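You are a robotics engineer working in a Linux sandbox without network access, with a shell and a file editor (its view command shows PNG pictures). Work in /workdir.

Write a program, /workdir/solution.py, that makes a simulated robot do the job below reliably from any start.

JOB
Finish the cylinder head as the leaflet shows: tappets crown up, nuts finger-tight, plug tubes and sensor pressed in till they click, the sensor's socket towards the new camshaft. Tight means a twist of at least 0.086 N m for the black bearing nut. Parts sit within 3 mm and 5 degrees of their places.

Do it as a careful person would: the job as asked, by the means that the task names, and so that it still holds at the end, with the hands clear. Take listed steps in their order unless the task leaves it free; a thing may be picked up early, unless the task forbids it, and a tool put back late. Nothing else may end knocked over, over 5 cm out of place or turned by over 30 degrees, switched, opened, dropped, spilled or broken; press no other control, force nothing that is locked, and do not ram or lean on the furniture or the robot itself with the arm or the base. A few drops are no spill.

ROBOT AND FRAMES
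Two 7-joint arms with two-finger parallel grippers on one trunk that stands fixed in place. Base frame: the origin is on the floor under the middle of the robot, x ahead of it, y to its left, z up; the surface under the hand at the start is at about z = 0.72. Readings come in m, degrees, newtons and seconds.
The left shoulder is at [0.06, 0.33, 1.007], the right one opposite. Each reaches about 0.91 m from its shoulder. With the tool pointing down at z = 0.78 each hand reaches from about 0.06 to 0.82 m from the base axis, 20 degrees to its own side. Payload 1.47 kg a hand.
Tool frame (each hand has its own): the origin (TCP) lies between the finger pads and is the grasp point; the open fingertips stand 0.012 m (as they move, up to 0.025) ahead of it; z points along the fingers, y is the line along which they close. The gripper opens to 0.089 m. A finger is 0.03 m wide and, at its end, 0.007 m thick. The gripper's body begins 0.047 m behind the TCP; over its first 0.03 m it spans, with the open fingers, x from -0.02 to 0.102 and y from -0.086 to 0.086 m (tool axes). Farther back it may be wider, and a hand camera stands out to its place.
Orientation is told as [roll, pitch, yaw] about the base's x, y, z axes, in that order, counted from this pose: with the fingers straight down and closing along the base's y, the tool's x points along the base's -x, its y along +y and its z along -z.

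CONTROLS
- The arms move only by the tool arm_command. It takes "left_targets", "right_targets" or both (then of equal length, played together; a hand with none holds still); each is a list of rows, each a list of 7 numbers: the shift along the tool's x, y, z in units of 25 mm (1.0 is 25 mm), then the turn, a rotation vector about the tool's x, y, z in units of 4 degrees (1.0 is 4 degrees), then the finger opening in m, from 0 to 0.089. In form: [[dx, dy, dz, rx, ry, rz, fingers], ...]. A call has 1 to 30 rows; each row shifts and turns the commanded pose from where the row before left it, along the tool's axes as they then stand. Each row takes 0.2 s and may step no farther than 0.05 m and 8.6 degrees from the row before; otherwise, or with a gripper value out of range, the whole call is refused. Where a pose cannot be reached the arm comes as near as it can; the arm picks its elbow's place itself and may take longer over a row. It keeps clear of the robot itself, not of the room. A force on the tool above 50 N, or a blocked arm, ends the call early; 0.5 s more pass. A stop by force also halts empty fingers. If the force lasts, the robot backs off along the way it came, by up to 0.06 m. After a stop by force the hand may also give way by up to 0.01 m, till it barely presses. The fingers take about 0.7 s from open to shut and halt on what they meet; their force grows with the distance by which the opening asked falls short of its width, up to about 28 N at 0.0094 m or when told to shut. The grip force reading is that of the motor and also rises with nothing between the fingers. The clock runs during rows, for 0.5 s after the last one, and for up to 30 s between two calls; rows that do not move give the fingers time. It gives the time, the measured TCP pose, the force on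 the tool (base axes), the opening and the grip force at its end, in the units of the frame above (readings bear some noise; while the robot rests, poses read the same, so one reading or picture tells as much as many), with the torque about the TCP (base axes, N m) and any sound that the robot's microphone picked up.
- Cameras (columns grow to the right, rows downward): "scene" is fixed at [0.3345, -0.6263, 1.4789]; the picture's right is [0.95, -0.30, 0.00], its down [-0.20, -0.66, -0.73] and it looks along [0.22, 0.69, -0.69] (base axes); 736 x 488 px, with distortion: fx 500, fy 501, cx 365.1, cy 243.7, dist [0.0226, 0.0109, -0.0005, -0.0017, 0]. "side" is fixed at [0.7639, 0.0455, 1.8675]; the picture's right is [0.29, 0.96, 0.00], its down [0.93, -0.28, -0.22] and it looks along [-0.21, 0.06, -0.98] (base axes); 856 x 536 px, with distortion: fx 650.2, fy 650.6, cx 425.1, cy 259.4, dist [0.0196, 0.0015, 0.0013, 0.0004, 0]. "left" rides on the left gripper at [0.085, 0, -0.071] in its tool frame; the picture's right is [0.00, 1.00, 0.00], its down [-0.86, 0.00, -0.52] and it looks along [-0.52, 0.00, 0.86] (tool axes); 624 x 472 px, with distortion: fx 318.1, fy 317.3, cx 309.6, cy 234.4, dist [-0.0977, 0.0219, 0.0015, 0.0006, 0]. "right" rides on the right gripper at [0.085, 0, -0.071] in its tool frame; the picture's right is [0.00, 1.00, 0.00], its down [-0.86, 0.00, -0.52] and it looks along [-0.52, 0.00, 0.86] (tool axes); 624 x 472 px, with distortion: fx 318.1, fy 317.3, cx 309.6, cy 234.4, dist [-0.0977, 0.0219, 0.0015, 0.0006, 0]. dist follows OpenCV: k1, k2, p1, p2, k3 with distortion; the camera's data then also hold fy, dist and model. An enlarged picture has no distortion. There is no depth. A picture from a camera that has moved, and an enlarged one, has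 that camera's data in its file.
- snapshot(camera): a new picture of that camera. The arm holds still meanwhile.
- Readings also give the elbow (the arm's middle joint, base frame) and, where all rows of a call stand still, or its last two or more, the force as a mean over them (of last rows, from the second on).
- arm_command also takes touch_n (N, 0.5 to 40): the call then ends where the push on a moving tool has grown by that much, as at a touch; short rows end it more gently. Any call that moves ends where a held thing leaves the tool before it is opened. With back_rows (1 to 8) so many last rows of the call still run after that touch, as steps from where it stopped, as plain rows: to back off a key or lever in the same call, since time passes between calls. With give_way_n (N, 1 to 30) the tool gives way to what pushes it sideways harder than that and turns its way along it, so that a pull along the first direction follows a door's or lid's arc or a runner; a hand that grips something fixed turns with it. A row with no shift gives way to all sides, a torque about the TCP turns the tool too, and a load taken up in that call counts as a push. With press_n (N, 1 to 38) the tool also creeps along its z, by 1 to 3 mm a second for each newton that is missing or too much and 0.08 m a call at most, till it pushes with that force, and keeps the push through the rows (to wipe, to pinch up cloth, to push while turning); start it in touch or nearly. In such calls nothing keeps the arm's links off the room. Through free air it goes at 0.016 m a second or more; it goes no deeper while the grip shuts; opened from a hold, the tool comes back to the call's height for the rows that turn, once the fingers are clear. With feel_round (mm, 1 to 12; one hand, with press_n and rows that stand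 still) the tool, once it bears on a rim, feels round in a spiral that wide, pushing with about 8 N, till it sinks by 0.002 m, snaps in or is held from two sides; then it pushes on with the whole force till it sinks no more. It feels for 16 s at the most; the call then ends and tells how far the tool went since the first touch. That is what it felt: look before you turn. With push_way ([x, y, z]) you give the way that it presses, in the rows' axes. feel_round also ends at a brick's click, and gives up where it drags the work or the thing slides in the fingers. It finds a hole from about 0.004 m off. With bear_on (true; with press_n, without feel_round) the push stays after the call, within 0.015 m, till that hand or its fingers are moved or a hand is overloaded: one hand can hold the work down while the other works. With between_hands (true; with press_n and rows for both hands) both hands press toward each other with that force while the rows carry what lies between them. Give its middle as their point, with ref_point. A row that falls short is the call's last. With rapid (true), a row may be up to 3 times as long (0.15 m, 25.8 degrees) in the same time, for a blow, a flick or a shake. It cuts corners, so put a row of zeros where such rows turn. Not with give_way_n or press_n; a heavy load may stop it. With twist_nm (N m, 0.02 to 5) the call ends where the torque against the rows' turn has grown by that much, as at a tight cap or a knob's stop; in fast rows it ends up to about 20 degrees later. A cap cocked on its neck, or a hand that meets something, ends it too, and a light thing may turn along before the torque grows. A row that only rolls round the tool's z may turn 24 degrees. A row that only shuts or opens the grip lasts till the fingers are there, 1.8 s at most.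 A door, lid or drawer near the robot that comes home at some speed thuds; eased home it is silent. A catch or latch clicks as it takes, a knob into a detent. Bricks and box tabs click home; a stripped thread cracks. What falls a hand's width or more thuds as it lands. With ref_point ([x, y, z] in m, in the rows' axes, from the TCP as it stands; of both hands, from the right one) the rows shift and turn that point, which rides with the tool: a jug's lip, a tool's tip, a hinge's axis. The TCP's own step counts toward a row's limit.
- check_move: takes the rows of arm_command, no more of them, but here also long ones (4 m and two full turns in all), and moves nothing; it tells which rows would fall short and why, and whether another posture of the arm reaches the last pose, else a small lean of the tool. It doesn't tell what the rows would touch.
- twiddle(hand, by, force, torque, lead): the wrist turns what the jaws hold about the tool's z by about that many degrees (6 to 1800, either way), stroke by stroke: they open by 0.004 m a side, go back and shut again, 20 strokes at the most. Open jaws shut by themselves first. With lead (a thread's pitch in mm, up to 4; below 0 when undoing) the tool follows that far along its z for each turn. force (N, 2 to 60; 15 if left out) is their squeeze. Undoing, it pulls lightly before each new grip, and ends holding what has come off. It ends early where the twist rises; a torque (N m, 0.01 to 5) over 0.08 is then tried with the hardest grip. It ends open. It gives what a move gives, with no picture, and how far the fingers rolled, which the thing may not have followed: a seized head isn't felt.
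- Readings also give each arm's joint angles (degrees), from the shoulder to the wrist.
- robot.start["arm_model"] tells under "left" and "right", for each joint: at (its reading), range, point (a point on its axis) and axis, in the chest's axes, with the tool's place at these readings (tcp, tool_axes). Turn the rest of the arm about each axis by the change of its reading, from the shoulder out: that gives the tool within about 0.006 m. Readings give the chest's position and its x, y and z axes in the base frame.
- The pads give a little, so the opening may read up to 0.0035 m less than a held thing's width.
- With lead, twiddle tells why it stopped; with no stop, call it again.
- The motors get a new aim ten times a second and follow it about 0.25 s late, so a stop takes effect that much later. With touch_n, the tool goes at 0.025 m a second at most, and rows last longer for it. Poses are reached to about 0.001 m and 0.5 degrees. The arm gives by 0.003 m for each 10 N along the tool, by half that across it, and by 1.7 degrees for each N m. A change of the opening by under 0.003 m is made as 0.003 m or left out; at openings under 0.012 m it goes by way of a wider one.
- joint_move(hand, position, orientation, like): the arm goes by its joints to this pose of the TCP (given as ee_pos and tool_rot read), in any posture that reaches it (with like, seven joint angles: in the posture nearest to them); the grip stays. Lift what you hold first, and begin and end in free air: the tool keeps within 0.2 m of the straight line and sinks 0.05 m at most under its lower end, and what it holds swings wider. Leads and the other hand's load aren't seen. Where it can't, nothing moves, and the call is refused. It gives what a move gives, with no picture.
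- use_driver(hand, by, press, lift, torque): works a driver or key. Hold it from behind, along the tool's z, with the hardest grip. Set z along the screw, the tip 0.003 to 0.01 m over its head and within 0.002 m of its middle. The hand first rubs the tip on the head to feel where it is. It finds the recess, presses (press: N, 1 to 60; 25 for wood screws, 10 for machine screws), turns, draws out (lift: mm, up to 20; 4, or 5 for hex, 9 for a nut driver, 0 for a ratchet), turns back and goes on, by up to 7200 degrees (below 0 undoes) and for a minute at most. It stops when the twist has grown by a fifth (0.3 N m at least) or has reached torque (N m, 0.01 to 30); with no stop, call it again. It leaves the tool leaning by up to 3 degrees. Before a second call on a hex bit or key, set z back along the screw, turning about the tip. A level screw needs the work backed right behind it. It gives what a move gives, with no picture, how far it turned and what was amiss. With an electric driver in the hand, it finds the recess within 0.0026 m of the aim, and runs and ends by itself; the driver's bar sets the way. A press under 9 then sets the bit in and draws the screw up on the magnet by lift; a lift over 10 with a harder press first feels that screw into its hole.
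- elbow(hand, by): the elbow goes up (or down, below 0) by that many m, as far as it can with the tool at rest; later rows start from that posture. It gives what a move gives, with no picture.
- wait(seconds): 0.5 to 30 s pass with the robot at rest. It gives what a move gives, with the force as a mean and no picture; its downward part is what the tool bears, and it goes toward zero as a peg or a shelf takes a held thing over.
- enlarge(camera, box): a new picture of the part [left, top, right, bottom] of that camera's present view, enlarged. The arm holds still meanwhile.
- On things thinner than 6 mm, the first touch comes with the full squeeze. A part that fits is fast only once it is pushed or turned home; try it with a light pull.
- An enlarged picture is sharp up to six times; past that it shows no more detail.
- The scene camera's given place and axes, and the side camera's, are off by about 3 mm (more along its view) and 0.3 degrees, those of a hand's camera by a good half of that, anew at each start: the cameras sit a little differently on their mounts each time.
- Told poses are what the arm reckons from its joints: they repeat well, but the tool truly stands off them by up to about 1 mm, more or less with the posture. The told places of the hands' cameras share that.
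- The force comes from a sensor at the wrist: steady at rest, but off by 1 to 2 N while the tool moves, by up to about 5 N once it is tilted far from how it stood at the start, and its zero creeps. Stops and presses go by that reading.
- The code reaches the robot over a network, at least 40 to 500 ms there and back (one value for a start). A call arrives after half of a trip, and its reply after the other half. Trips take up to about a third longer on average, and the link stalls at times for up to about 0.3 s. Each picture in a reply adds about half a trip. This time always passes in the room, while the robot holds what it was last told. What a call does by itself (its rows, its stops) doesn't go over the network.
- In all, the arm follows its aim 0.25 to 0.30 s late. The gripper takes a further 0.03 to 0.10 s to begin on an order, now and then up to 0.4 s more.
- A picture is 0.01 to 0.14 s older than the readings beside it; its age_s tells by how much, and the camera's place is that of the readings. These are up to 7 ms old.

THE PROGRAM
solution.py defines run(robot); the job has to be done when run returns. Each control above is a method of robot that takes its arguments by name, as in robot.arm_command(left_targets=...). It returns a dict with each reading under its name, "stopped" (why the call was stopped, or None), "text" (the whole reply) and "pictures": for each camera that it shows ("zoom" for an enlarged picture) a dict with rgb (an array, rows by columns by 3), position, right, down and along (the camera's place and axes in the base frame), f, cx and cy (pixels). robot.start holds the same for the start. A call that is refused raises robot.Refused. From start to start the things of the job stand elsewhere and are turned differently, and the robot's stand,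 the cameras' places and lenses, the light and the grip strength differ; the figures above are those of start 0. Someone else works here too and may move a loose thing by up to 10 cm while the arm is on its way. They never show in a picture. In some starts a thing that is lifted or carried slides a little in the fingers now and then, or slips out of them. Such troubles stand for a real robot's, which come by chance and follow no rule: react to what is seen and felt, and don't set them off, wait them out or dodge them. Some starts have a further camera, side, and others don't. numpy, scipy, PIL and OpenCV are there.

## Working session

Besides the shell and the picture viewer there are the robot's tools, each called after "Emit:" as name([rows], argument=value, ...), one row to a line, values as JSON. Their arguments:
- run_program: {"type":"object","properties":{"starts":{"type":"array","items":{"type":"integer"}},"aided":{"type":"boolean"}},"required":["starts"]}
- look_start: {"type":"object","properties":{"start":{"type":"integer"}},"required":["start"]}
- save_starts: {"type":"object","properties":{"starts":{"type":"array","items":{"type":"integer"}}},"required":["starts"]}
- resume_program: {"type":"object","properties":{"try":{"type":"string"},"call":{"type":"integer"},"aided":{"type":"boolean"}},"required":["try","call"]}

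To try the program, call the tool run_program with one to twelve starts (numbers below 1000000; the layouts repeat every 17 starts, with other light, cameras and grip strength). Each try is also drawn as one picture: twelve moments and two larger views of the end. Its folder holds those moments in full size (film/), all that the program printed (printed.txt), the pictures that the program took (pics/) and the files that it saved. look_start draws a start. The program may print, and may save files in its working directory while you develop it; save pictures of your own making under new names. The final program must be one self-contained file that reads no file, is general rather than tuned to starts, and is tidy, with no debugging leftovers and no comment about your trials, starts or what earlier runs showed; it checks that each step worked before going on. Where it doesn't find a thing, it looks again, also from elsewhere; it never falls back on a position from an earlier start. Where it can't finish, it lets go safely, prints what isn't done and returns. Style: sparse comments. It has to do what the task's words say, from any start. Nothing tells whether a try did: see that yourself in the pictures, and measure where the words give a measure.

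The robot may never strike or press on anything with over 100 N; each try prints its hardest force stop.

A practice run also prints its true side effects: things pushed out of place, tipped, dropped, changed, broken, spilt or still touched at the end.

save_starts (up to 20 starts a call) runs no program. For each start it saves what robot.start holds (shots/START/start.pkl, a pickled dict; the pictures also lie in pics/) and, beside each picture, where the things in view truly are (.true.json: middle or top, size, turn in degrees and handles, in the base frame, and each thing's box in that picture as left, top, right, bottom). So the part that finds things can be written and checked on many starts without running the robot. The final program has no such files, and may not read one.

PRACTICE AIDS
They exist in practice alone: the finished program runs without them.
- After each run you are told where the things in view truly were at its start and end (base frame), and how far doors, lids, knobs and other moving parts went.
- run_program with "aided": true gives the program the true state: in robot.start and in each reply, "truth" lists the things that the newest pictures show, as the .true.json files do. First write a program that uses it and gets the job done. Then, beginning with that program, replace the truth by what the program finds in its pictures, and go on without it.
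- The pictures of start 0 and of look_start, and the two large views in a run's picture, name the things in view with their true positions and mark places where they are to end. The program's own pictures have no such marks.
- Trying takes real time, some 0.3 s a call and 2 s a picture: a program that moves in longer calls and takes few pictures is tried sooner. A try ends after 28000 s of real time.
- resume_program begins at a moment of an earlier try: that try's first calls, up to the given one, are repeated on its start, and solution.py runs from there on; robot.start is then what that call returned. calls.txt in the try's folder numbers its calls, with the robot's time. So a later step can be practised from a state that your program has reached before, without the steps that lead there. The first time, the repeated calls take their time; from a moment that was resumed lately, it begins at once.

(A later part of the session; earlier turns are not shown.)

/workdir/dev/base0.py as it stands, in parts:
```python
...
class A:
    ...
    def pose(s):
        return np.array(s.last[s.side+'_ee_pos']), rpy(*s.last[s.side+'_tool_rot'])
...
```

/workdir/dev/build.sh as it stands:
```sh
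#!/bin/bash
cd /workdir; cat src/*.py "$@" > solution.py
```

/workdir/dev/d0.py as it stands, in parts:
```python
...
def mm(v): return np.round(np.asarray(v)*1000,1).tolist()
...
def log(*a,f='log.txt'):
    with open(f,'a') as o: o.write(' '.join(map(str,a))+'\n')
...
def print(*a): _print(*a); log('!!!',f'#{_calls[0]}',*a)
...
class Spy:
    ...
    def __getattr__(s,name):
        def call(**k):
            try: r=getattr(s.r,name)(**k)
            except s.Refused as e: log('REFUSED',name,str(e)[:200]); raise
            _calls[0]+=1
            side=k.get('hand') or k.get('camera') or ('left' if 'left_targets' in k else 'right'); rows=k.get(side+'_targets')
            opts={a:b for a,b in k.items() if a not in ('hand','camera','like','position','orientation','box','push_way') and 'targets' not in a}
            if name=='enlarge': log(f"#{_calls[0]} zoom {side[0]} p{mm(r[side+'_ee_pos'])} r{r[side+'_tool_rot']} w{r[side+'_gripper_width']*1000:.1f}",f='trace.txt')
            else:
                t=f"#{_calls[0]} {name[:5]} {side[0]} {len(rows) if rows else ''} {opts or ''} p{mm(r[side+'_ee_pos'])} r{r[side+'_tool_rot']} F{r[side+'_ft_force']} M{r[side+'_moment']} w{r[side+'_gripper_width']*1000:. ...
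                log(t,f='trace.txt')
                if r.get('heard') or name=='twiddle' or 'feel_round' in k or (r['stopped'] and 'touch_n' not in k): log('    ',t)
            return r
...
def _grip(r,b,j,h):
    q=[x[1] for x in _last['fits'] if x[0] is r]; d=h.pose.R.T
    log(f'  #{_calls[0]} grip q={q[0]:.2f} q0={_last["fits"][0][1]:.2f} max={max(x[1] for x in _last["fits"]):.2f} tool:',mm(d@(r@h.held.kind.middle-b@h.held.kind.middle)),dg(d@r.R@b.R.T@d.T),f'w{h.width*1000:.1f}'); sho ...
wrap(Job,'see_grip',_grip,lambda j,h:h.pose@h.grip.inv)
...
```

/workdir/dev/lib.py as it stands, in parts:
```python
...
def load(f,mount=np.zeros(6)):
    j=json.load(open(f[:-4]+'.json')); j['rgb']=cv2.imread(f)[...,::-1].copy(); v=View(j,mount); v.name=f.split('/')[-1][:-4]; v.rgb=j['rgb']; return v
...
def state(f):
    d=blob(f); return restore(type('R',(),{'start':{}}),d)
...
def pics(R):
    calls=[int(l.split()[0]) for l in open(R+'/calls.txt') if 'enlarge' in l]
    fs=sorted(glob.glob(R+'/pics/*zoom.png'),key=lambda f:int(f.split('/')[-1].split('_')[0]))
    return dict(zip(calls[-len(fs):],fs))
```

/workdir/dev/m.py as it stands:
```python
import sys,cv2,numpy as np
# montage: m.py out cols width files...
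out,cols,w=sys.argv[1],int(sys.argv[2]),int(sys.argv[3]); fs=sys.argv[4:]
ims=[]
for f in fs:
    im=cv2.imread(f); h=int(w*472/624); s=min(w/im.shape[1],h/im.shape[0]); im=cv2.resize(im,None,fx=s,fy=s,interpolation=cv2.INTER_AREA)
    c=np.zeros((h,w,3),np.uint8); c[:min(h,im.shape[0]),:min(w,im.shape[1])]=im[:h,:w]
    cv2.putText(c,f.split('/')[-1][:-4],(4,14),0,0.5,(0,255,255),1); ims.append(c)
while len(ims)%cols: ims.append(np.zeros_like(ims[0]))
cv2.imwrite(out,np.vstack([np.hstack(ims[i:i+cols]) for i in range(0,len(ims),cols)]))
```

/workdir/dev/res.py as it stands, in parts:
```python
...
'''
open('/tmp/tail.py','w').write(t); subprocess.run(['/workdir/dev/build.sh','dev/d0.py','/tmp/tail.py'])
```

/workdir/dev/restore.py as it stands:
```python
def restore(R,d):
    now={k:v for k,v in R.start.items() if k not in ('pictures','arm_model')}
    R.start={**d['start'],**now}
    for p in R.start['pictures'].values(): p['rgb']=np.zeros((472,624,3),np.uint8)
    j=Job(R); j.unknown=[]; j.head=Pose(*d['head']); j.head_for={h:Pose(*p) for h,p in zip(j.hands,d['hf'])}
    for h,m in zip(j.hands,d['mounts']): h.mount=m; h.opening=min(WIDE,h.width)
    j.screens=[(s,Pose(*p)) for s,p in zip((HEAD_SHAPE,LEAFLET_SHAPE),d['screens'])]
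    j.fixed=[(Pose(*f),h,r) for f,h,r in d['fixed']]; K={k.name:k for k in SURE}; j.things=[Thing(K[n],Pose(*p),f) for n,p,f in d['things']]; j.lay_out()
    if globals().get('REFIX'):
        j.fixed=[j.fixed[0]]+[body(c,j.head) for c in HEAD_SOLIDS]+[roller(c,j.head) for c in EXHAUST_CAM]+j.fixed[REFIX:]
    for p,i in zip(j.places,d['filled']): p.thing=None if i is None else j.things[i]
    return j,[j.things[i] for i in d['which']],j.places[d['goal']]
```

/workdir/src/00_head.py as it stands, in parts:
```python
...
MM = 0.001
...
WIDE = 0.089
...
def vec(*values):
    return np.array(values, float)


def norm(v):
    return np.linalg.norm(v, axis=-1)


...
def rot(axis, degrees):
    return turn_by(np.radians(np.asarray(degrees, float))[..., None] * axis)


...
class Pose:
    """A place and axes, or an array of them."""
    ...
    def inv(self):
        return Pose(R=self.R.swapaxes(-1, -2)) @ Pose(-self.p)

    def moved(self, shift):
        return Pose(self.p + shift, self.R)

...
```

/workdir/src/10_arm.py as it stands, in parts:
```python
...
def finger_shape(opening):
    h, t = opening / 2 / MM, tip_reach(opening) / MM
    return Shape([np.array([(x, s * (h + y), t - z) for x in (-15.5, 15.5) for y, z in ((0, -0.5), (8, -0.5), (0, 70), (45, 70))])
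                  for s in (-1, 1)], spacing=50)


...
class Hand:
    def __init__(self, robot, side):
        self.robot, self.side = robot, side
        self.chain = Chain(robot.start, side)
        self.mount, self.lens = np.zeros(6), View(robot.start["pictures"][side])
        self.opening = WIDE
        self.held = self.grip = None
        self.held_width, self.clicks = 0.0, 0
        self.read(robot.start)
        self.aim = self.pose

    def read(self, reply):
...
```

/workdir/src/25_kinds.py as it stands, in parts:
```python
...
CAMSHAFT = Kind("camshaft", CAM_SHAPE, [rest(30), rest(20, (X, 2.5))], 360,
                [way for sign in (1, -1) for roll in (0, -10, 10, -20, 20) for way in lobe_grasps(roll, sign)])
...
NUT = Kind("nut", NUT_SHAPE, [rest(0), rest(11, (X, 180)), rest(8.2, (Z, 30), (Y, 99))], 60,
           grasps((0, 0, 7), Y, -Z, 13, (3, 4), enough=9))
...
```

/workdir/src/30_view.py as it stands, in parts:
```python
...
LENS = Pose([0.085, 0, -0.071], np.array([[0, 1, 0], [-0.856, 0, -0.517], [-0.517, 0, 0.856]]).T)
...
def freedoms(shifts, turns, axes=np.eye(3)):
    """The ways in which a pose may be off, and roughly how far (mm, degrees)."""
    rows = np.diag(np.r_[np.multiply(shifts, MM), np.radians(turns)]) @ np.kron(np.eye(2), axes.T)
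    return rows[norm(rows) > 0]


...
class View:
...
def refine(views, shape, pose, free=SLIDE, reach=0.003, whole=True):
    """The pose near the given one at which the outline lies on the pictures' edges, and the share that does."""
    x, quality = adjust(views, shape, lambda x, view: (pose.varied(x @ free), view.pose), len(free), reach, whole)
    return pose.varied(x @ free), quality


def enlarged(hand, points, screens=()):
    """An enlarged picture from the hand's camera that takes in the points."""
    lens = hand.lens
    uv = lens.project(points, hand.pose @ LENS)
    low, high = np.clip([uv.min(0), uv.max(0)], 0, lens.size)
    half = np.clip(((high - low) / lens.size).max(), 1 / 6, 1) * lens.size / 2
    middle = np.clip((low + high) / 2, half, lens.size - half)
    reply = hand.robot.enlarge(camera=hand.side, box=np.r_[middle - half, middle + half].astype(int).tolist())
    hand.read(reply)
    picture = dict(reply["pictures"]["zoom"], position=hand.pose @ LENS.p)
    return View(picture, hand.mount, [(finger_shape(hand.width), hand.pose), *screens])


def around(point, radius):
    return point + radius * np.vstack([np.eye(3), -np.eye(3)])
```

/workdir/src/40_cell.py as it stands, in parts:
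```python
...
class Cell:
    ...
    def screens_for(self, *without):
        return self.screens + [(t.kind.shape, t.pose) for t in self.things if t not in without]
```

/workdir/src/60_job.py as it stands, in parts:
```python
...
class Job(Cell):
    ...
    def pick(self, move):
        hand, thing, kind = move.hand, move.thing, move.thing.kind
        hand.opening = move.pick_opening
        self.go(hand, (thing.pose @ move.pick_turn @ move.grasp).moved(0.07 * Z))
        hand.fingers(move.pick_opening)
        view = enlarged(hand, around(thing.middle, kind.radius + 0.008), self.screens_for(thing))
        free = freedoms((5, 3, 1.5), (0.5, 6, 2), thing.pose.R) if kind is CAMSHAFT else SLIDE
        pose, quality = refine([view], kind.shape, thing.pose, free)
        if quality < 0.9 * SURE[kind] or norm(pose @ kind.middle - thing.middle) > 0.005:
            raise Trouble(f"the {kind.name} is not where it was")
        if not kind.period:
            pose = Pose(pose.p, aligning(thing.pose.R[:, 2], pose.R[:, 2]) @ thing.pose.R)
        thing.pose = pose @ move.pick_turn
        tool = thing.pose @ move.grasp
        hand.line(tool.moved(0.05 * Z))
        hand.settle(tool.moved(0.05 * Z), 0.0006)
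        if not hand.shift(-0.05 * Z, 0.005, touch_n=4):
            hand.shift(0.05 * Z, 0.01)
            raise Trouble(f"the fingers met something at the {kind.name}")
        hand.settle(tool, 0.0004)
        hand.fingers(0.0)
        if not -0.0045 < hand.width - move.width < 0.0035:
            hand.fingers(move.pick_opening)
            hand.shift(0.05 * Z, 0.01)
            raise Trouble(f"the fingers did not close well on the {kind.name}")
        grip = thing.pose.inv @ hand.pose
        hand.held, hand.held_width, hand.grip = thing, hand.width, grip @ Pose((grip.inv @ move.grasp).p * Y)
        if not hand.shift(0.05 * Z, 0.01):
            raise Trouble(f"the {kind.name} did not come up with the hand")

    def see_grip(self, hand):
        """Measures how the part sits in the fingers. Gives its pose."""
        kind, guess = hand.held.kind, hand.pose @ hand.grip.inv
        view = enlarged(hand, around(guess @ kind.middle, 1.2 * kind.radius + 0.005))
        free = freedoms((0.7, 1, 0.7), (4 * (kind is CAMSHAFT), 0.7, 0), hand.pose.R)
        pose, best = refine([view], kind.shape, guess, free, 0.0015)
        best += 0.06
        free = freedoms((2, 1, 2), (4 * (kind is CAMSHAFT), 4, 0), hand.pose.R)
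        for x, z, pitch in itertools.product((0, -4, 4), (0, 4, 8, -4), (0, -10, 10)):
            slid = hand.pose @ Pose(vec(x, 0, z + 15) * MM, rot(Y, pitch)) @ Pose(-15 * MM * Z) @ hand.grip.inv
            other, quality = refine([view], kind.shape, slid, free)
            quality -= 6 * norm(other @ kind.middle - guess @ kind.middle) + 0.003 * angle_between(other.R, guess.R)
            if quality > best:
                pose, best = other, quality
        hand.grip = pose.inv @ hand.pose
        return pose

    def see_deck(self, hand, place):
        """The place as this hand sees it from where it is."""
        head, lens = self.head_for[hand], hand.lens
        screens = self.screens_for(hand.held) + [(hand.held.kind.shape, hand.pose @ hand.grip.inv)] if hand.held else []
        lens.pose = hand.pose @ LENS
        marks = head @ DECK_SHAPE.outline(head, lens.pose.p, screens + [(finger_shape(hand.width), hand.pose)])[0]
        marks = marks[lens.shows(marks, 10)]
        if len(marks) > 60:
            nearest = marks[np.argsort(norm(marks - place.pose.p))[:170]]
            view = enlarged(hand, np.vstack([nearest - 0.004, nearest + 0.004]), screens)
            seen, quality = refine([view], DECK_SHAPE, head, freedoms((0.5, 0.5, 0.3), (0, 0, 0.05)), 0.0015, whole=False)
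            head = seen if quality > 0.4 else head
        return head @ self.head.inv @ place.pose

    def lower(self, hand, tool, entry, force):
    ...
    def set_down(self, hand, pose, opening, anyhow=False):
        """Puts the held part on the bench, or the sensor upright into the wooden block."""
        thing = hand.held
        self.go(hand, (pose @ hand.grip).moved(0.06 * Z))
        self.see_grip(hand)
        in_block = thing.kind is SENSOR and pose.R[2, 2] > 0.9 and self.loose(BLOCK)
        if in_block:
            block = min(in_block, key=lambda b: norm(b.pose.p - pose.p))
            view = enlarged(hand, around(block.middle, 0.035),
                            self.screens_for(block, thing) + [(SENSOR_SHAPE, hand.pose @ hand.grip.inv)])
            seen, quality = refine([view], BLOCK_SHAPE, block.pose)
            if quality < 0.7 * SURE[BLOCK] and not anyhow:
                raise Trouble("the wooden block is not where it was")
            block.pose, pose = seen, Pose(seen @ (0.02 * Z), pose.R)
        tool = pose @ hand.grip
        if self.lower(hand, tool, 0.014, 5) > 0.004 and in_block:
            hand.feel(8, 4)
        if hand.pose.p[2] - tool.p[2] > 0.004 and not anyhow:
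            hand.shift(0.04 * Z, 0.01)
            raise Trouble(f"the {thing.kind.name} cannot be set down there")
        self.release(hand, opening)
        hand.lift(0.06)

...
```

```bash
cd /workdir; python3 - <<'E'
import re
def sub(f,a,b):
    s=open(f).read(); assert s.count(a)==1,(f,a,s.count(a)); open(f,'w').write(s.replace(a,b))
sub('src/30_view.py','''    hand.read(reply)
    picture = dict(reply["pictures"]["zoom"], position=hand.pose @ LENS.p)
    return View(picture, hand.mount, [(finger_shape(hand.width), hand.pose), *screens])
''','''    view = View(reply["pictures"]["zoom"], hand.mount)
    hand.drift = hand.pose.p - (view.told @ LENS.inv).p
    view.screens = [(finger_shape(hand.width), hand.pose.moved(-hand.drift)), *screens]
    return view
''')
sub('src/10_arm.py','''        self.opening = WIDE
''','''        self.drift = np.zeros(3)  # from the last picture's frame to the arm's own reckoning
        self.opening = WIDE
''')
J='src/60_job.py'
sub(J,"thing.pose = pose @ move.pick_turn","thing.pose = pose.moved(hand.drift) @ move.pick_turn")
sub(J,'''        free = freedoms((0.7, 1, 0.7), (4 * (kind is CAMSHAFT), 0.7, 0), hand.pose.R)
''','''        tool = hand.pose.moved(-hand.drift)
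        guess = tool @ hand.grip.inv
        free = freedoms((0.7, 1, 0.7), (4 * (kind is CAMSHAFT), 0.7, 0), hand.pose.R)
''')
sub(J,'''        kind, guess = hand.held.kind, hand.pose @ hand.grip.inv
        view = enlarged(hand, around(guess @ kind.middle,''','''        kind = hand.held.kind
        view = enlarged(hand, around(hand.pose @ hand.grip.inv @ kind.middle,''')
sub(J,"slid = hand.pose @ Pose(vec(x, 0, z + 15)","slid = tool @ Pose(vec(x, 0, z + 15)")
sub(J,'''        hand.grip = pose.inv @ hand.pose
        return pose
''','''        hand.grip = pose.inv @ tool
        return pose.moved(hand.drift)
''')
sub(J,"        return head @ self.head.inv @ place.pose\n","        return (head @ self.head.inv @ place.pose).moved(hand.drift)\n")
sub(J,"Pose(seen @ (0.02 * Z), pose.R)","Pose(seen @ (0.02 * Z) + hand.drift, pose.R)")
D='dev/d0.py'
sub(D,'''            if name=='enlarge': log(f"#{_calls[0]} zoom {side[0]} p{mm(r[side+'_ee_pos'])} r{r[side+'_tool_rot']} w{r[side+'_gripper_width']*1000:.1f}",f='trace.txt')''','''            if name=='enlarge': pass''')
sub(D,"q=[x[1] for x in _last['fits'] if x[0] is r]; d=h.pose.R.T","q=[x[1] for x in _last['fits'] if norm(x[0].p+h.drift-r.p)<1e-9]; d=h.pose.R.T")
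sub(D,"[(h.held.kind.shape,r)]","[(h.held.kind.shape,r.moved(-h.drift))]")
E
dev/build.sh dev/d0.py
```

```text
(no output)
```

Emit:
run_program(starts=[22])

```text
start 22: the program ran to its end; ended at 2258 s after 818 calls; force stops 0; side effects: none; picture: runs/024_start22/film.png
truly, at the start (base frame, m): bucket tappet middle [0.617, 0.19, 0.732], turned -87.0 degrees; bucket tappet middle [0.383, 0.204, 0.732], turned 64.0 degrees; bucket tappet middle [0.569, 0.195, 0.732], turned -92.0 degrees; bucket tappet middle [0.337, 0.145, 0.732], turned 7.0 degrees; bucket tappet middle [0.716, 0.111, 0.732], turned 175.0 degrees; bucket tappet middle [0.405, 0.144, 0.732], turned 104.0 degrees; inlet camshaft middle [0.327, -0.089, 0.75], turned -90.0 degrees; bearing cap middle [0.672, -0.066, 0.73], turned 53.0 degrees; bearing cap middle [0.658, -0.19, 0.73], turned -35.0 degrees; bearing cap middle [0.373, -0.319, 0.73], turned 55.0 degrees; black bearing nut middle [0.437, -0.439, 0.725], turned 137.0 degrees; black bearing nut middle [0.393, -0.494, 0.725], turned -169.0 degrees; plug tube middle [0.64, 0.336, 0.733], turned -39.0 degrees; black bearing nut middle [0.472, -0.32, 0.725], turned 75.0 degrees; black bearing nut middle [0.372, -0.428, 0.725], turned 41.0 degrees; plug tube middle [0.639, 0.038, 0.733], turned -154.0 degrees
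truly, at the end (base frame, m): bucket tappet middle [0.448, 0.003, 0.788], turned -77.0 degrees; bucket tappet middle [0.448, -0.207, 0.788], turned -168.0 degrees; bucket tappet middle [0.448, -0.079, 0.788], turned -103.0 degrees; bucket tappet middle [0.448, -0.161, 0.788], turned 131.0 degrees; bucket tappet middle [0.448, -0.043, 0.788], turned -160.0 degrees; bucket tappet middle [0.448, -0.125, 0.788], turned -134.0 degrees; inlet camshaft middle [0.448, -0.089, 0.815], turned -90.0 degrees; bearing cap middle [0.448, -0.02, 0.826], turned 90.0 degrees; bearing cap middle [0.448, -0.102, 0.826], turned 90.0 degrees; bearing cap middle [0.448, -0.184, 0.826], turned -90.0 degrees; black bearing nut middle [0.427, -0.02, 0.841], turned 139.0 degrees; black bearing nut middle [0.469, -0.184, 0.841], turned -40.0 degrees; plug tube middle [0.515, -0.02, 0.808], turned 166.0 degrees; black bearing nut middle [0.469, -0.102, 0.841], turned -102.0 degrees; plug tube middle [0.515, -0.102, 0.808], turned 45.0 degrees; black bearing nut middle [0.483, -0.055, 0.795], turned 56.0 degrees
```

```bash
cd /workdir; cat > dev/lg.sh <<'E'
#!/bin/bash
# lg.sh run from-call to-call : compact log
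awk -v a=${2:-0} -v b=${3:-99999} '{ if (match($0,/#[0-9]+/)) n=substr($0,RSTART+1,RLENGTH-1)+0; if (n>=a && n<=b) print }' /workdir/runs/$1/${4:-log.txt} | sed 's/, /,/g; s/\.0\b//g; s/  */ /g' | cut -c1-${W:-170}
E
chmod +x dev/lg.sh; grep -n "SENSOR" runs/024_start22/log.txt | head -1 | cut -c1-30; dev/lg.sh 024_start22 190 460
```

```text
44:#215 SENSOR 6 right cost 0.
 #200 grip q=0.71 q0=0.71 max=0.72 tool: [-0.5,0.3,0.4] [-0,0.7,-0] w27.6
 #201 see_deck q=0.76 [0.2,0.2,0.3] [0,0,-0]
 #209 lower [0.1,0.3,11.6] [-0.5,0.3,-0.8] True
 #210 arm_c l 2 {'press_n': 10,'feel_round': 1.5} p[449.1,6.9,817.8] r[0.4,-0.5,90.8] F[-4.6,1.7,8.7] M[-0.03,-0.03,-0.04] w27.6 
 #215 sits q=0.73 [0.5,-0.2,0] [-1.4,-0,0.1]
#215 SENSOR 6 right cost 0.1 from [635.7,-314.1,731] grasp [-7.2,-16.7,7.6] [-69.3,-69.3,-69.3] via [415.8,-606.9,731] plan 12s T274
 #221 pick q=0.81 [-0.7,0.1,0] [0,-0,1.3]
 #227 grip q=0.78 q0=0.78 max=0.79 tool: [0.2,-0.2,-0.2] [0,-0.7,0] w37.9
 #235 lower [-0.5,0.3,0] [0.2,0.4,0.2] True
#238 SENSOR 6 right cost 10.2 from [410.7,-600.9,731] grasp [-7.2,-19.3,25] [-110.4,110.4,29.6] via [568.6,-371.6,740] plan 11s T305
 #244 pick q=0.64 [0.6,1.1,0] [-0,0,-0.8]
 #255 grip q=0.74 q0=0.74 max=0.74 tool: [0.1,0.3,-0.3] [-0,-0.6,-0] w37.9
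 #256 set_down q=0.38 [0.9,1.4,0] [0,0,0.6]
 #264 lower [-0,-0.2,11.5] [0,0.4,0] True
 #265 arm_c r 2 {'press_n': 8,'feel_round': 4} p[549.6,-380,766] r[-1.4,-30.5,45.4] F[-0.5,1.6,6.2] M[-0.04,-0.02,-0.04] w37.9 
#268 SENSOR 6 right cost 1.5 from [563,-367.2,742.2] grasp [0,0,31.3] [180,0,0] plan 1s T338
 #271 pick q=0.84 [-0.2,0.5,0] [0,-0,0.3]
 #277 grip q=0.77 q0=0.77 max=0.79 tool: [-0.3,0.1,0.2] [-0,-1.6,-0] w22
 #278 see_deck q=0.67 [-0.3,-0.2,0.1] [0,0,-0]
 #286 lower [0.2,-0.2,2.3] [0.1,0.7,0.9] True
 #293 arm_c r 25 {'touch_n': 27} p[514.8,-231.2,831.6] r[0,-0.2,-179.8] F[-1,0.8,1.6] M[-0.15,0.01,0.01] w12 snap the force on the tool changed by as much as was asked
 #294 pressed 1.6 [0,0.7,0.3]
 #298 sits q=0.93 [-0.5,-0.4,0.5] [0.1,0.8,0]
#298 CAMSHAFT 7 right cost 4.7 from [327.2,-88.1,750] grasp [-2.5,27,12.6] [127.3,127.3,0] plan 0s T358
 #303 pick q=0.55 [0.3,0.2,1.1] [0.1,3.6,0.1]
 #316 grip q=0.53 q0=0.53 max=0.53 tool: [-0.2,-0.1,0.2] [0.1,0,0] w34.4
 #317 see_deck q=0.73 [0.4,0.1,-0.1] [0,0,0]
 #326 lower [-0,-0.2,1] [-0.9,0.1,-4.7] True
 #331 sits q=0.59 [0.1,-0.2,0.8] [0.1,-0,0]
#331 BEARING CAP 8 right cost 1 from [373.7,-318.6,730] grasp [0,0,25] [127.3,127.3,0] plan 1s T383
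 #337 pick q=0.52 [0.3,0.5,0] [0,0,-0.2]
 #347 grip q=0.44 q0=0.44 max=0.44 tool: [0.4,0.1,-1.2] [0,0.6,0] w60.1
 #348 see_deck q=0.76 [0.2,-0.2,-0] [0,0,0]
 #356 lower [0.1,0.2,0.4] [0.1,0.6,0.4] True
 #361 sits q=0.52 [0.2,1.3,1.1] [1,-0.4,0.1]
#361 BEARING CAP 9 right cost 3.7 from [659,-189.2,730] grasp [0,10.1,26.2] [123.7,123.7,-7.6] plan 1s T409
 #365 pick q=0.51 [-0.9,0.5,0] [0,0,-0.1]
 #373 grip q=0.41 q0=0.41 max=0.43 tool: [0.8,0.1,-1.2] [0,0.6,0] w60.1
 #374 see_deck q=0.67 [0.2,0.2,0] [0,0,-0]
 #383 lower [0.7,-0.3,0.8] [-0.6,1,0.3] True
 #388 sits q=0.49 [0.4,0.8,1.1] [0.4,1.4,-1.2]
#388 BEARING CAP 10 right cost 4.8 from [672.4,-64.6,730] grasp [0,8,35.5] [127.3,127.3,0] plan 0s T433
 #393 pick q=0.47 [-0.1,-0.8,0] [0,0,0.2]
 #400 grip q=0.44 q0=0.44 max=0.44 tool: [0.8,0.2,-1.4] [0,0.4,0] w60.1
 #401 see_deck q=0.67 [0.2,0.2,0] [0,0,-0]
 #410 lower [0.6,0.2,1] [0,1.5,-0.1] True
 #415 sits q=0.51 [0.3,1.3,2] [0.3,0.1,-0.1]
#415 NUT 11 right cost 2.2 from [496.9,-490.8,725.5] grasp [0,0,28.6] [0,180,0] plan 1s T457
 #421 pick q=0.48 [0.6,0.9,0] [0,0,10]
 #435 grip q=0.48 q0=0.48 max=0.49 tool: [1.2,0,-1.8] [-0,-0.4,-0] w14.4
 #439 see_deck q=0.85 [0.1,0.1,0] [0,0,0]
 #447 lower [0.2,-0.1,8.6] [-0.1,0.9,1.1] True
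 #450 twidd r {'by': 1800,'force': 15,'torque': 0.125,'lead': 1.25} p[427.4,-183.3,867.1] r[0,-0.2,49] F[0.4,0.9,0] M[-0.15,0.05,0] w21.1 1030 
 #451 twidd r {'by': 1800,'force': 15,'torque': 0.125,'lead': 1.25} p[427.3,-183.2,863.6] r[-0.2,0.5,48.9] F[0.4,1,-0.1] M[-0.16,0.05,0.01] w21.1 1080 
 #452 twidd r {'by': 923.960751488433,'force': 15,'torque': 0.125,'lead': 1.25} p[427.1,-183.5,863.4] r[-0.1,-0.1,-127.5] F[0.4,1.1,0] M[-0.18,0.06,0.01] w21.1 40 the twi
 #452 screwed True [0.3,1.4,1]
 #456 sits q=0.70 [0.5,0.5,1.7] [-0.1,-0.1,-8]
#456 NUT 12 right cost 2.2 from [393.3,-495.2,725.5] grasp [0,0,28.6] [0,180,0] plan 1s T560
```

```bash
cd /workdir; dev/lg.sh 024_start22 457 900 | grep -v "see_deck\|pick q" | sed "s/'force': 15,'torque': 0.125,'lead': 1.25//; s/ M\[[^]]*\]//"; grep -c feel_round runs/024_start22/log.txt; grep lower runs/024_start22/log.txt | head -6
```

```text
 #479 grip q=0.73 q0=0.73 max=0.74 tool: [-0,0.2,-0.5] [0,-1,-0] w12.7
 #488 lower [-0.4,-0.7,6.6] [0.5,1,0.4] True
 #491 twidd r {'by': 1800,} p[468.8,-184.2,866.8] r[0.2,-0.4,49.2] F[0.2,0.9,0.2] w21.1 1090 
 #492 twidd r {'by': 1290.7995712210823,} p[468.9,-184,862.9] r[-0.6,-0.5,110.6] F[0.6,0.7,-0.2] w21.1 1029 the 
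 #492 screwed True [-0.1,-0.4,-1.4]
 #496 sits q=0.68 [0.2,-0.8,1.9] [0.1,-0.2,50.5]
#496 NUT 13 right cost 2.1 from [472.6,-318.9,725.5] grasp [0,0,28.6] [0,180,0] plan 1s T649
 #509 grip q=0.68 q0=0.68 max=0.69 tool: [-0.1,0,-0.7] [-0,-0.6,-0] w12.7
 #518 lower [0.2,-0.5,8.1] [0.3,0.7,0.3] True
 #519 twidd r {'by': 1800,} p[426.8,-101.8,867.5] r[-0.4,-0.6,60] F[0.8,0.5,0.1] w21.1 1140 
 #520 twidd r {'by': 1778.218987799167,} p[427.4,-101.7,863.8] r[-0.6,0.3,169.8] F[0.5,0.8,0.3] w21.1 1003 the 
 #520 screwed True [0.4,-0.1,0.5]
 #524 sits q=0.66 [0.9,-0.1,1.9] [0.1,-0.1,49.4]
#524 NUT 14 right cost 2.1 from [372.5,-427.4,725.5] grasp [0,0,28.6] [0,180,0] plan 1s T734
 #540 grip q=0.67 q0=0.67 max=0.67 tool: [-0.1,0,-0.7] [0,-0.6,0] w12.7
 #549 lower [0.1,-0.7,7.4] [0.8,0.8,0.9] True
 #550 twidd r {'by': 1800,} p[468.8,-101.9,866.9] r[-0.2,-0.7,49.7] F[0.9,0.7,0.5] w21.1 1150 
 #551 twidd r {'by': 1248.3572388873258,} p[468.9,-101.9,863] r[-0.7,0.8,168.1] F[1.1,0.9,0.7] w21.1 993 the tw
 #551 screwed True [-0.2,-0.1,-1.6]
 #555 sits q=0.73 [0.7,-0.3,1.4] [-0.5,-0.5,-12.2]
#555 NUT 15 right cost 2.4 from [436.9,-439.3,725.5] grasp [0,0,30.1] [0,180,0] plan 0s T825
 #569 grip q=0.63 q0=0.63 max=0.63 tool: [-0,0.2,-0.4] [0,-0.9,0] w12.7
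 #578 lower [-0.4,0.3,7.9] [0.7,1.1,0.8] True
 #579 twidd r {'by': 1800,} p[427.1,-19.3,868.7] r[0.1,0.7,70.2] F[1,0.7,0.5] w21.1 1130 
 #580 twidd r {'by': 1577.4349247924556,} p[427.1,-19.5,865] r[0.8,0.7,169.9] F[0.6,0.9,0.8] w21.1 1029 the twis
 #580 screwed True [0.3,-0.6,-0.2]
 #584 sits q=0.68 [0.6,0.2,1.4] [0.3,0.1,49]
#584 NUT 16 left cost 4.1 from [295.2,-354.5,725.5] grasp [8,0,28.6] [0,180,0] plan 1s T912
 #601 grip q=0.70 q0=0.70 max=0.70 tool: [-2,0.3,1.3] [0,-2.3,-0] w12.7
 #613 lower [0.1,-0.4,9.4] [-0.5,0.3,-0.5] True
 #621 twidd l {'by': 1800,} p[469.6,-19.3,873.9] r[-0.2,-0.2,120.3] F[-0.8,0.3,-0.8] w0 the jaws are shut,and hol
 #621 screwed False [3.1,-4.9,8.5]
 #625 sits q=0.19 [1.5,-0.3,0.4] [0.7,0.5,56.5]
#625 PLUG TUBE 17 left cost 5.4 from [512.7,209.5,733.2] grasp [19.1,0,45] [-0,-120,-0] via [489,199,720] plan 46s T988
 #636 grip q=0.72 q0=0.72 max=0.72 tool: [0.1,0.1,-1] [0,0.1,0] w24.8
 #644 lower [0.4,0.3,-0.6] [-0.9,0.1,0.6] True
#647 PLUG TUBE 17 left cost 1.3 from [489.4,199.3,751.4] grasp [0,0,53.1] [0,180,0] plan 8s T1020
 #661 grip q=0.58 q0=0.58 max=0.58 tool: [0.1,0.1,-0.7] [-0,0.8,0] w26
 #668 lower [0.3,-0.8,0.7] [-3.2,3.3,9] False
 #669 arm_c l 12 {'touch_n': 15} p[515.7,-183.9,824.5] r[0.2,-0.4,-179.8] F[-3.6,3.1,0.5] w26 snap the force on the tool changed by as much as was as
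 #678 pressed 0.5 [-5.6,4.7,19.5]
 #682 sits q=0.74 [-0.2,-0.3,0.1] [0.1,-1.2,0.1]
#682 PLUG TUBE 18 left cost 12.1 from [640,36.9,733.2] grasp [22.3,0,51.5] [-0,-120,-0] via [489.1,179,720] plan 45s T1097
 #699 grip q=0.56 q0=0.56 max=0.58 tool: [-1.1,0.2,0.1] [-0,0.1,0] w26.5
 #707 lower [0.2,-0.6,-1.4] [-1.2,-0.5,0.7] True
#710 PLUG TUBE 18 left cost 1 from [489.1,178.4,750.6] grasp [0,0,53.1] [0,180,0] plan 7s T1128
 #729 grip q=0.54 q0=0.54 max=0.55 tool: [0.8,0.3,-1.2] [-0,1,0] w26
 #738 lower [0.4,-0.7,1] [-0.1,0,-0.3] True
 #748 arm_c l 25 {'touch_n': 27} p[516.1,-103.1,865.5] r[0.1,0.2,-179.5] F[-8.1,5.9,22] w12.7 snap 
 #749 pressed 0.8 [-8,6,22]
 #753 sits q=0.71 [0.1,-0.2,0.1] [0.2,-0.8,0.1]
#753 PLUG TUBE 19 left cost 5.2 from [640.6,340.2,733.2] grasp [-19,0,54.2] [0,120,0] via [329.2,138.6,720] plan 34s T1195
 #769 grip q=0.42 q0=0.42 max=0.43 tool: [0.5,0.9,0.4] [-0,0.1,-0] w27.6
 #773 lower [-0.3,-0.3,0.7] [-1.6,-0.4,-1.1] True
#776 PLUG TUBE 19 left cost 1 from [328.9,138.4,752.9] grasp [0,0,53.1] [0,180,0] plan 7s T1225
 #793 grip q=0.57 q0=0.57 max=0.57 tool: [-0.8,0.1,0.7] [0,0.4,0] w26
 #802 lower [0.9,-0.3,1.6] [-0.5,0,-0.4] True
 #803 arm_c l 12 {'touch_n': 15} p[515.7,-19.9,829.7] r[0.1,-0.2,-179.8] F[-4.1,1.9,0.3] w26 snap the force on the tool changed by as much as was ask
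 #812 pressed 1.3 [-1.1,0.6,-0.6]
 #816 sits q=0.71 [0.1,-0.3,0] [0.1,-0.7,-0.2]
END 818 T1256
5
  #63 lower [0.1, -0.3, 11.1] [-0.7, -0.5, 1.2] True
  #89 lower [0.7, -0.3, -0.4] [-0.5, 0.0, 1.1] True
  #118 lower [0.6, -0.1, 0.1] [-0.1, -0.3, 0.9] True
  #151 lower [-0.4, 0.5, 11.5] [-0.5, 0.4, -0.6] True
  #178 lower [-0.0, 0.3, 11.7] [-0.7, 0.6, -0.4] True
  #209 lower [0.1, 0.3, 11.6] [-0.5, 0.3, -0.8] True
```

```bash
cd /workdir; W=150 dev/lg.sh 024_start22 592 624 trace.txt | sed "s/ M\[[^]]*\]//"; dev/lg.sh 024_start22 585 612 | grep "pick\|deck"; cd runs/024_start22; rm -f /tmp/m.png; python3 ../../dev/m.py /tmp/m.png 3 420 o059[0-9].jpg o060[0-9].jpg o0625.jpg o0435.jpg o0456.jpg
```

```text
#592 arm_c l 10 {'touch_n': 4} p[290.4,-347.1,748.3] r[-0.1,-0.1,125.9] F[-0.7,0.1,-0.7] w25.2 
#593 arm_c l 1 p[289.6,-348.2,749] r[0,0,125.8] F[-0.7,0,-0.9] w25.2 
#594 arm_c l 1 p[291.3,-347.9,747.7] r[-0.1,-0.1,125.9] F[-1.2,0,-1] w25.2 
#595 arm_c l 1 p[290.3,-347.4,749] r[-0.1,-0.1,125.9] F[-0.9,0.3,-1.1] w25.2 
#596 arm_c l 1 p[290.4,-347.3,748.9] r[0.4,0,125.9] F[-1,0.4,-1.1] w13.2 
#597 arm_c l 5 p[289.4,-347.1,798.4] r[0.1,0.1,125.8] F[-1.3,0,-1.4] w13.2 
#598 arm_c l 4 p[274.2,-300,900.3] r[0.1,0.2,125.9] F[-1,0.3,-0.3] w13.2 
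#599 joint l p[433.8,20.6,899.8] r[0.4,0.1,60.5] F[-1.1,0.1,-0.9] w13.2 
#600 arm_c l 2 p[472.6,-11.9,897.9] r[0.4,0.1,60.5] F[-0.9,0.4,-0.9] w12.7 
#602 arm_c l 2 p[434.1,19.9,897.9] r[0.4,0.1,60.5] F[-0.9,0.1,-0.8] w12.7 
#603 joint l p[427.3,19.8,898.8] r[0.3,2.2,120.2] F[-0.8,0.5,-0.8] w12.7 
#604 arm_c l 2 p[465.2,-12.2,898.3] r[0.3,2.2,120.1] F[-1.1,0.6,-0.9] w12.7 
#606 arm_c l 1 p[466.2,-12.8,889.5] r[0.2,2.2,120.1] F[-0.9,0.3,-1.1] w12.7 
#607 arm_c l 2 {'touch_n': 5} p[466,-12.8,881] r[0.3,2.2,120.1] F[-0.7,0.5,-0.9] w12.7 
#608 arm_c l 1 p[466.1,-12.8,881.4] r[0.2,2.2,120.1] F[-0.9,0.4,-0.7] w12.7 
#609 arm_c l 1 p[466.2,-12.8,881.3] r[0.7,2.4,120.6] F[-0.8,0.6,-0.9] w12.7 
#610 arm_c l 1 p[466.3,-14.5,881.3] r[0.2,2.2,120.1] F[-0.8,0.4,-1] w12.7 
#611 arm_c l 1 p[466.2,-12.8,881.3] r[0.7,2.4,120.1] F[-1,0.3,-1.2] w12.7 
#612 arm_c l 1 p[466.1,-13.1,880.5] r[0.5,2.3,120.4] F[-0.7,0.4,-0.7] w12.7 
#613 arm_c l 12 {'touch_n': 12} p[466.3,-13.5,874.6] r[0.4,2.8,120.3] F[-0.5,0.3,-0.5] w12.7 the force on the tool changed by as 
#614 arm_c l 1 p[465.7,-13.2,874.3] r[0.6,2.3,120.3] F[-0.8,0.3,-1] w21.1 
#615 arm_c l 2 p[469.6,-19.2,875.1] r[0.2,0,120.3] F[-1,0.2,-0.7] w21.1 
#616 arm_c l 1 p[469,-19.3,873.7] r[-0.2,-0.2,120.3] F[-1.1,0.2,-0.9] w21.1 
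#617 arm_c l 1 p[469.2,-19.7,875.2] r[-0.2,-0.2,120.3] F[-0.8,0.4,-0.8] w21.1 
#618 arm_c l 1 p[470,-19.8,875] r[0.1,0.5,120.3] F[-1.1,0.3,-1] w21.1 
#619 arm_c l 1 p[470.1,-19.8,874.7] r[0.2,0,120.3] F[-0.6,0,-0.7] w21.1 
#620 arm_c l 1 p[469.7,-19.2,873.9] r[0.2,0,120.3] F[-0.9,0.4,-0.8] w21.1 
#621 twidd l {'by': 1800,'force': 15,'torque': 0.125,'lead': 1.25} p[469.6,-19.3,873.9] r[-0.2,-0.2,120.3] F[-0.8,0.3,-0.8] w0 the ja
#622 arm_c l 8 {'give_way_n': 4} p[469.1,-19.2,898.4] r[-0.2,-0.1,120.3] F[-1,0.4,-0.9] w0 
#623 arm_c l 2 p[469.4,-19.2,913.4] r[-0.2,-0.2,120.3] F[-0.9,0.3,-1.1] w0 
#624 arm_c l 1 p[469.6,-19.3,913.4] r[-0.2,-0.2,120.3] F[-0.9,0.3,-0.8] w70 
 #590 pick q=0.57 [-1.6,0.7,0] [0,0,-10.5]
 #605 see_deck q=0.78 [0,0.1,0.2] [0,0,-0]
```

View /tmp/m.png

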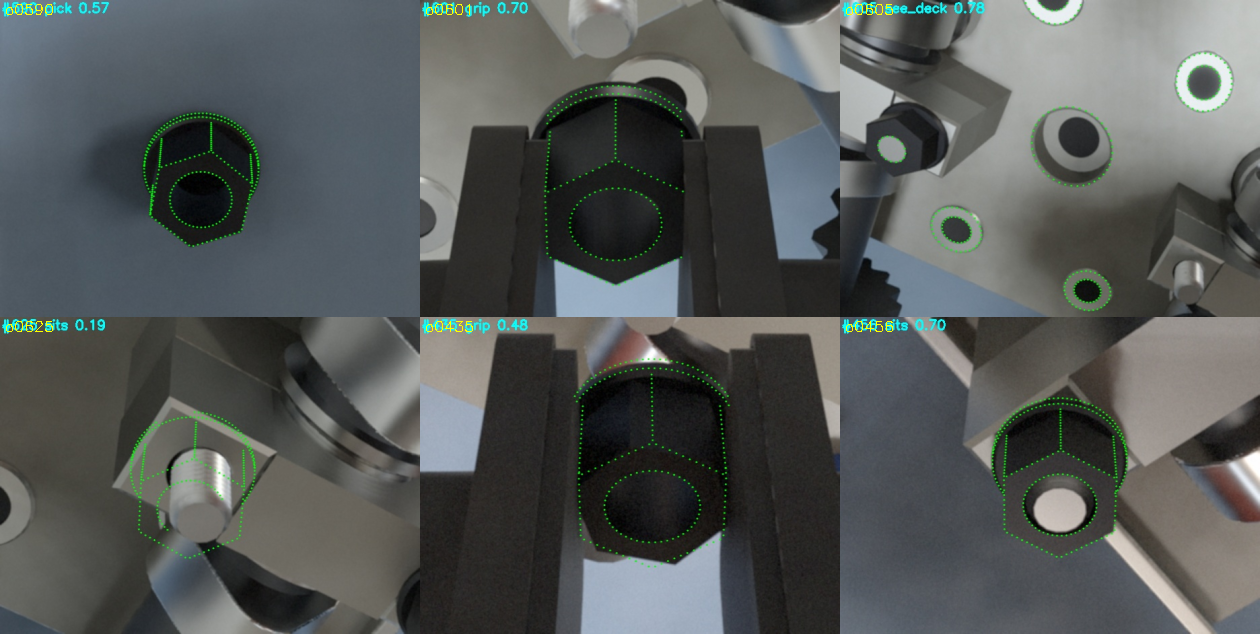

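```bash
cd /workdir; cat > dev/sc.py <<'E'
from lib import *
import re
R=sys.argv[1]; P=pics(R); states=sorted(glob.glob(R+'/state*')); L=open(R+'/log.txt').read().split('\n'); out={}
for l in L:
    m=re.match(r'#(\d+) ([A-Z ]+) (\d+) (\w+) cost.*from (\[.*?\])',l)
    if m: j,th,goal=state(R+f'/state{int(m[1]):04d}.pkl'); h=getattr(j,m[4]); t=min(th,key=lambda t:norm(t.middle-np.array(eval(m[5]))*MM))
    m=re.match(r'  #(\d+) (pick|sits)',l)
    if m:
        k=t.kind; v=load(P[int(m[1])],h.mount); v.screens=j.screens_for(t)+[(finger_shape(.07 if m[2]=='sits' else .03),v.told@LENS.inv)]
        p0=t.pose if m[2]=='pick' else j.head_for[h]@j.head.inv@goal.pose
        p,q=max((refine([v],k.shape,p0@Pose(R=rot(Z,y)),whole=False) for y in ((0,20,40) if k is NUT else (0,))),key=lambda f:f[1])
        p2,q2=refine([v],k.shape,p,freedoms((3,3,3),(0,0,3)),.001,False)
        out.setdefault((k.name,m[2]),[]).append(f'{h.side[0]}{(p2.p[2]-p0.p[2])*1000:.1f}/{q2:.2f}')
for k,v in out.items(): print(k,*v)
E
python3 dev/sc.py runs/024_start22; cd runs/024_start22; rm -f /tmp/m.png; python3 ../../dev/m.py /tmp/m.png 3 520 o0337.jpg o0347.jpg o0361.jpg
```

```text
('tappet', 'pick') r0.7/0.70 r0.8/0.67 r0.9/0.70 l0.1/0.83 l0.2/0.79 l-0.1/0.79
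('tappet', 'sits') r-1.0/0.66 r0.3/0.69 r0.3/0.61 l0.1/0.68 l0.5/0.69 l-1.0/0.69
('sensor', 'pick') r0.0/0.81 r1.1/0.65 r-1.0/0.81
('sensor', 'sits') r0.6/0.92
('camshaft', 'pick') r1.0/0.54
('camshaft', 'sits') r0.7/0.59
('bearing cap', 'pick') r1.3/0.54 r1.3/0.58 r1.8/0.54
('bearing cap', 'sits') r1.3/0.48 r0.8/0.45 r2.2/0.50
('nut', 'pick') r2.2/0.73 r2.3/0.74 r2.4/0.70 r2.2/0.77 r2.5/0.70 l2.4/0.64
('nut', 'sits') r1.6/0.70 r2.3/0.66 r1.7/0.67 r1.6/0.73 r1.4/0.67 l-0.6/0.17
('plug tube', 'pick') l0.5/0.55 l1.1/0.56 l-2.1/0.51 l1.9/0.58 l0.5/0.41 l-0.7/0.58
('plug tube', 'sits') l0.1/0.71 l0.3/0.70 l0.1/0.70
```

View /tmp/m.png

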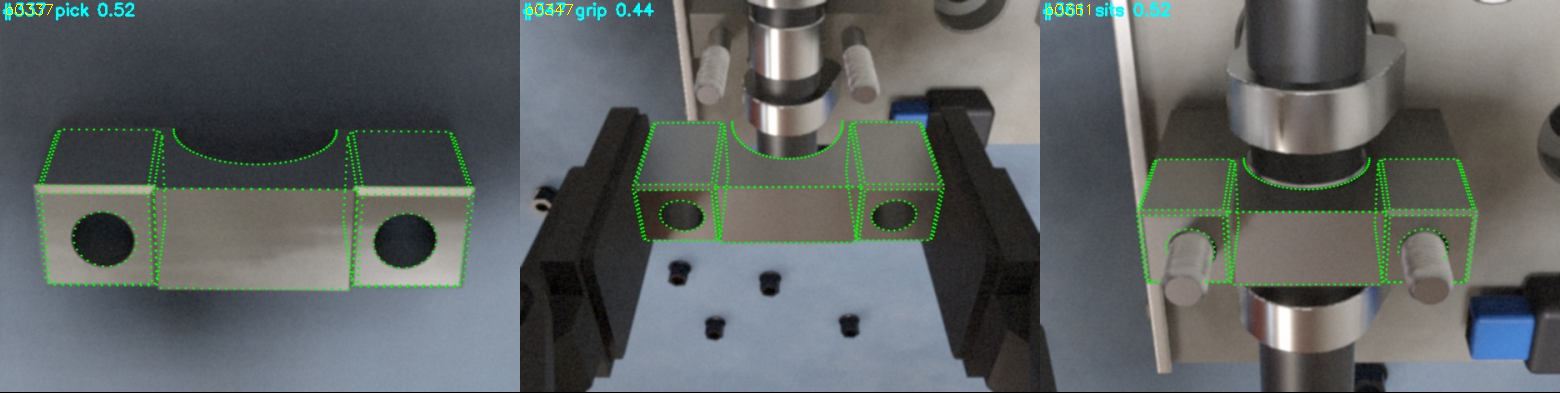

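```bash
cd /workdir; grep -l "left the tool" runs/*/*.txt | head; grep -h -B3 -A1 "left the tool" runs/*/{log,trace,printed}.txt 2>/dev/null | cut -c1-260 | head -20; sed -n '450,453p;621p' runs/024_start22/calls.txt | cut -c1-250
```

```text
runs/014_start5/printed.txt
    ~~~~~~~^^^^^^^^^^^^^^^^^^^^^^^^^^^^^^^^^^^^^^^^^^^^^^^^^^^^^^^^^^^^^^^^^^^
  File "solution.py", line 801, in go
    raise Trouble(f"the {mover.side} arm was stopped on its way ({mover.stopped})")
<run_path>.Trouble: the left arm was stopped on its way (stopped in row 2 (left hand): the held thing left the tool; the commanded pose is now the measured one)
450 935.8 s twiddle
451 1003.9 s twiddle
452 1025.0 s twiddle
453 1027.5 s arm_command
621 1818.8 s twiddle
```

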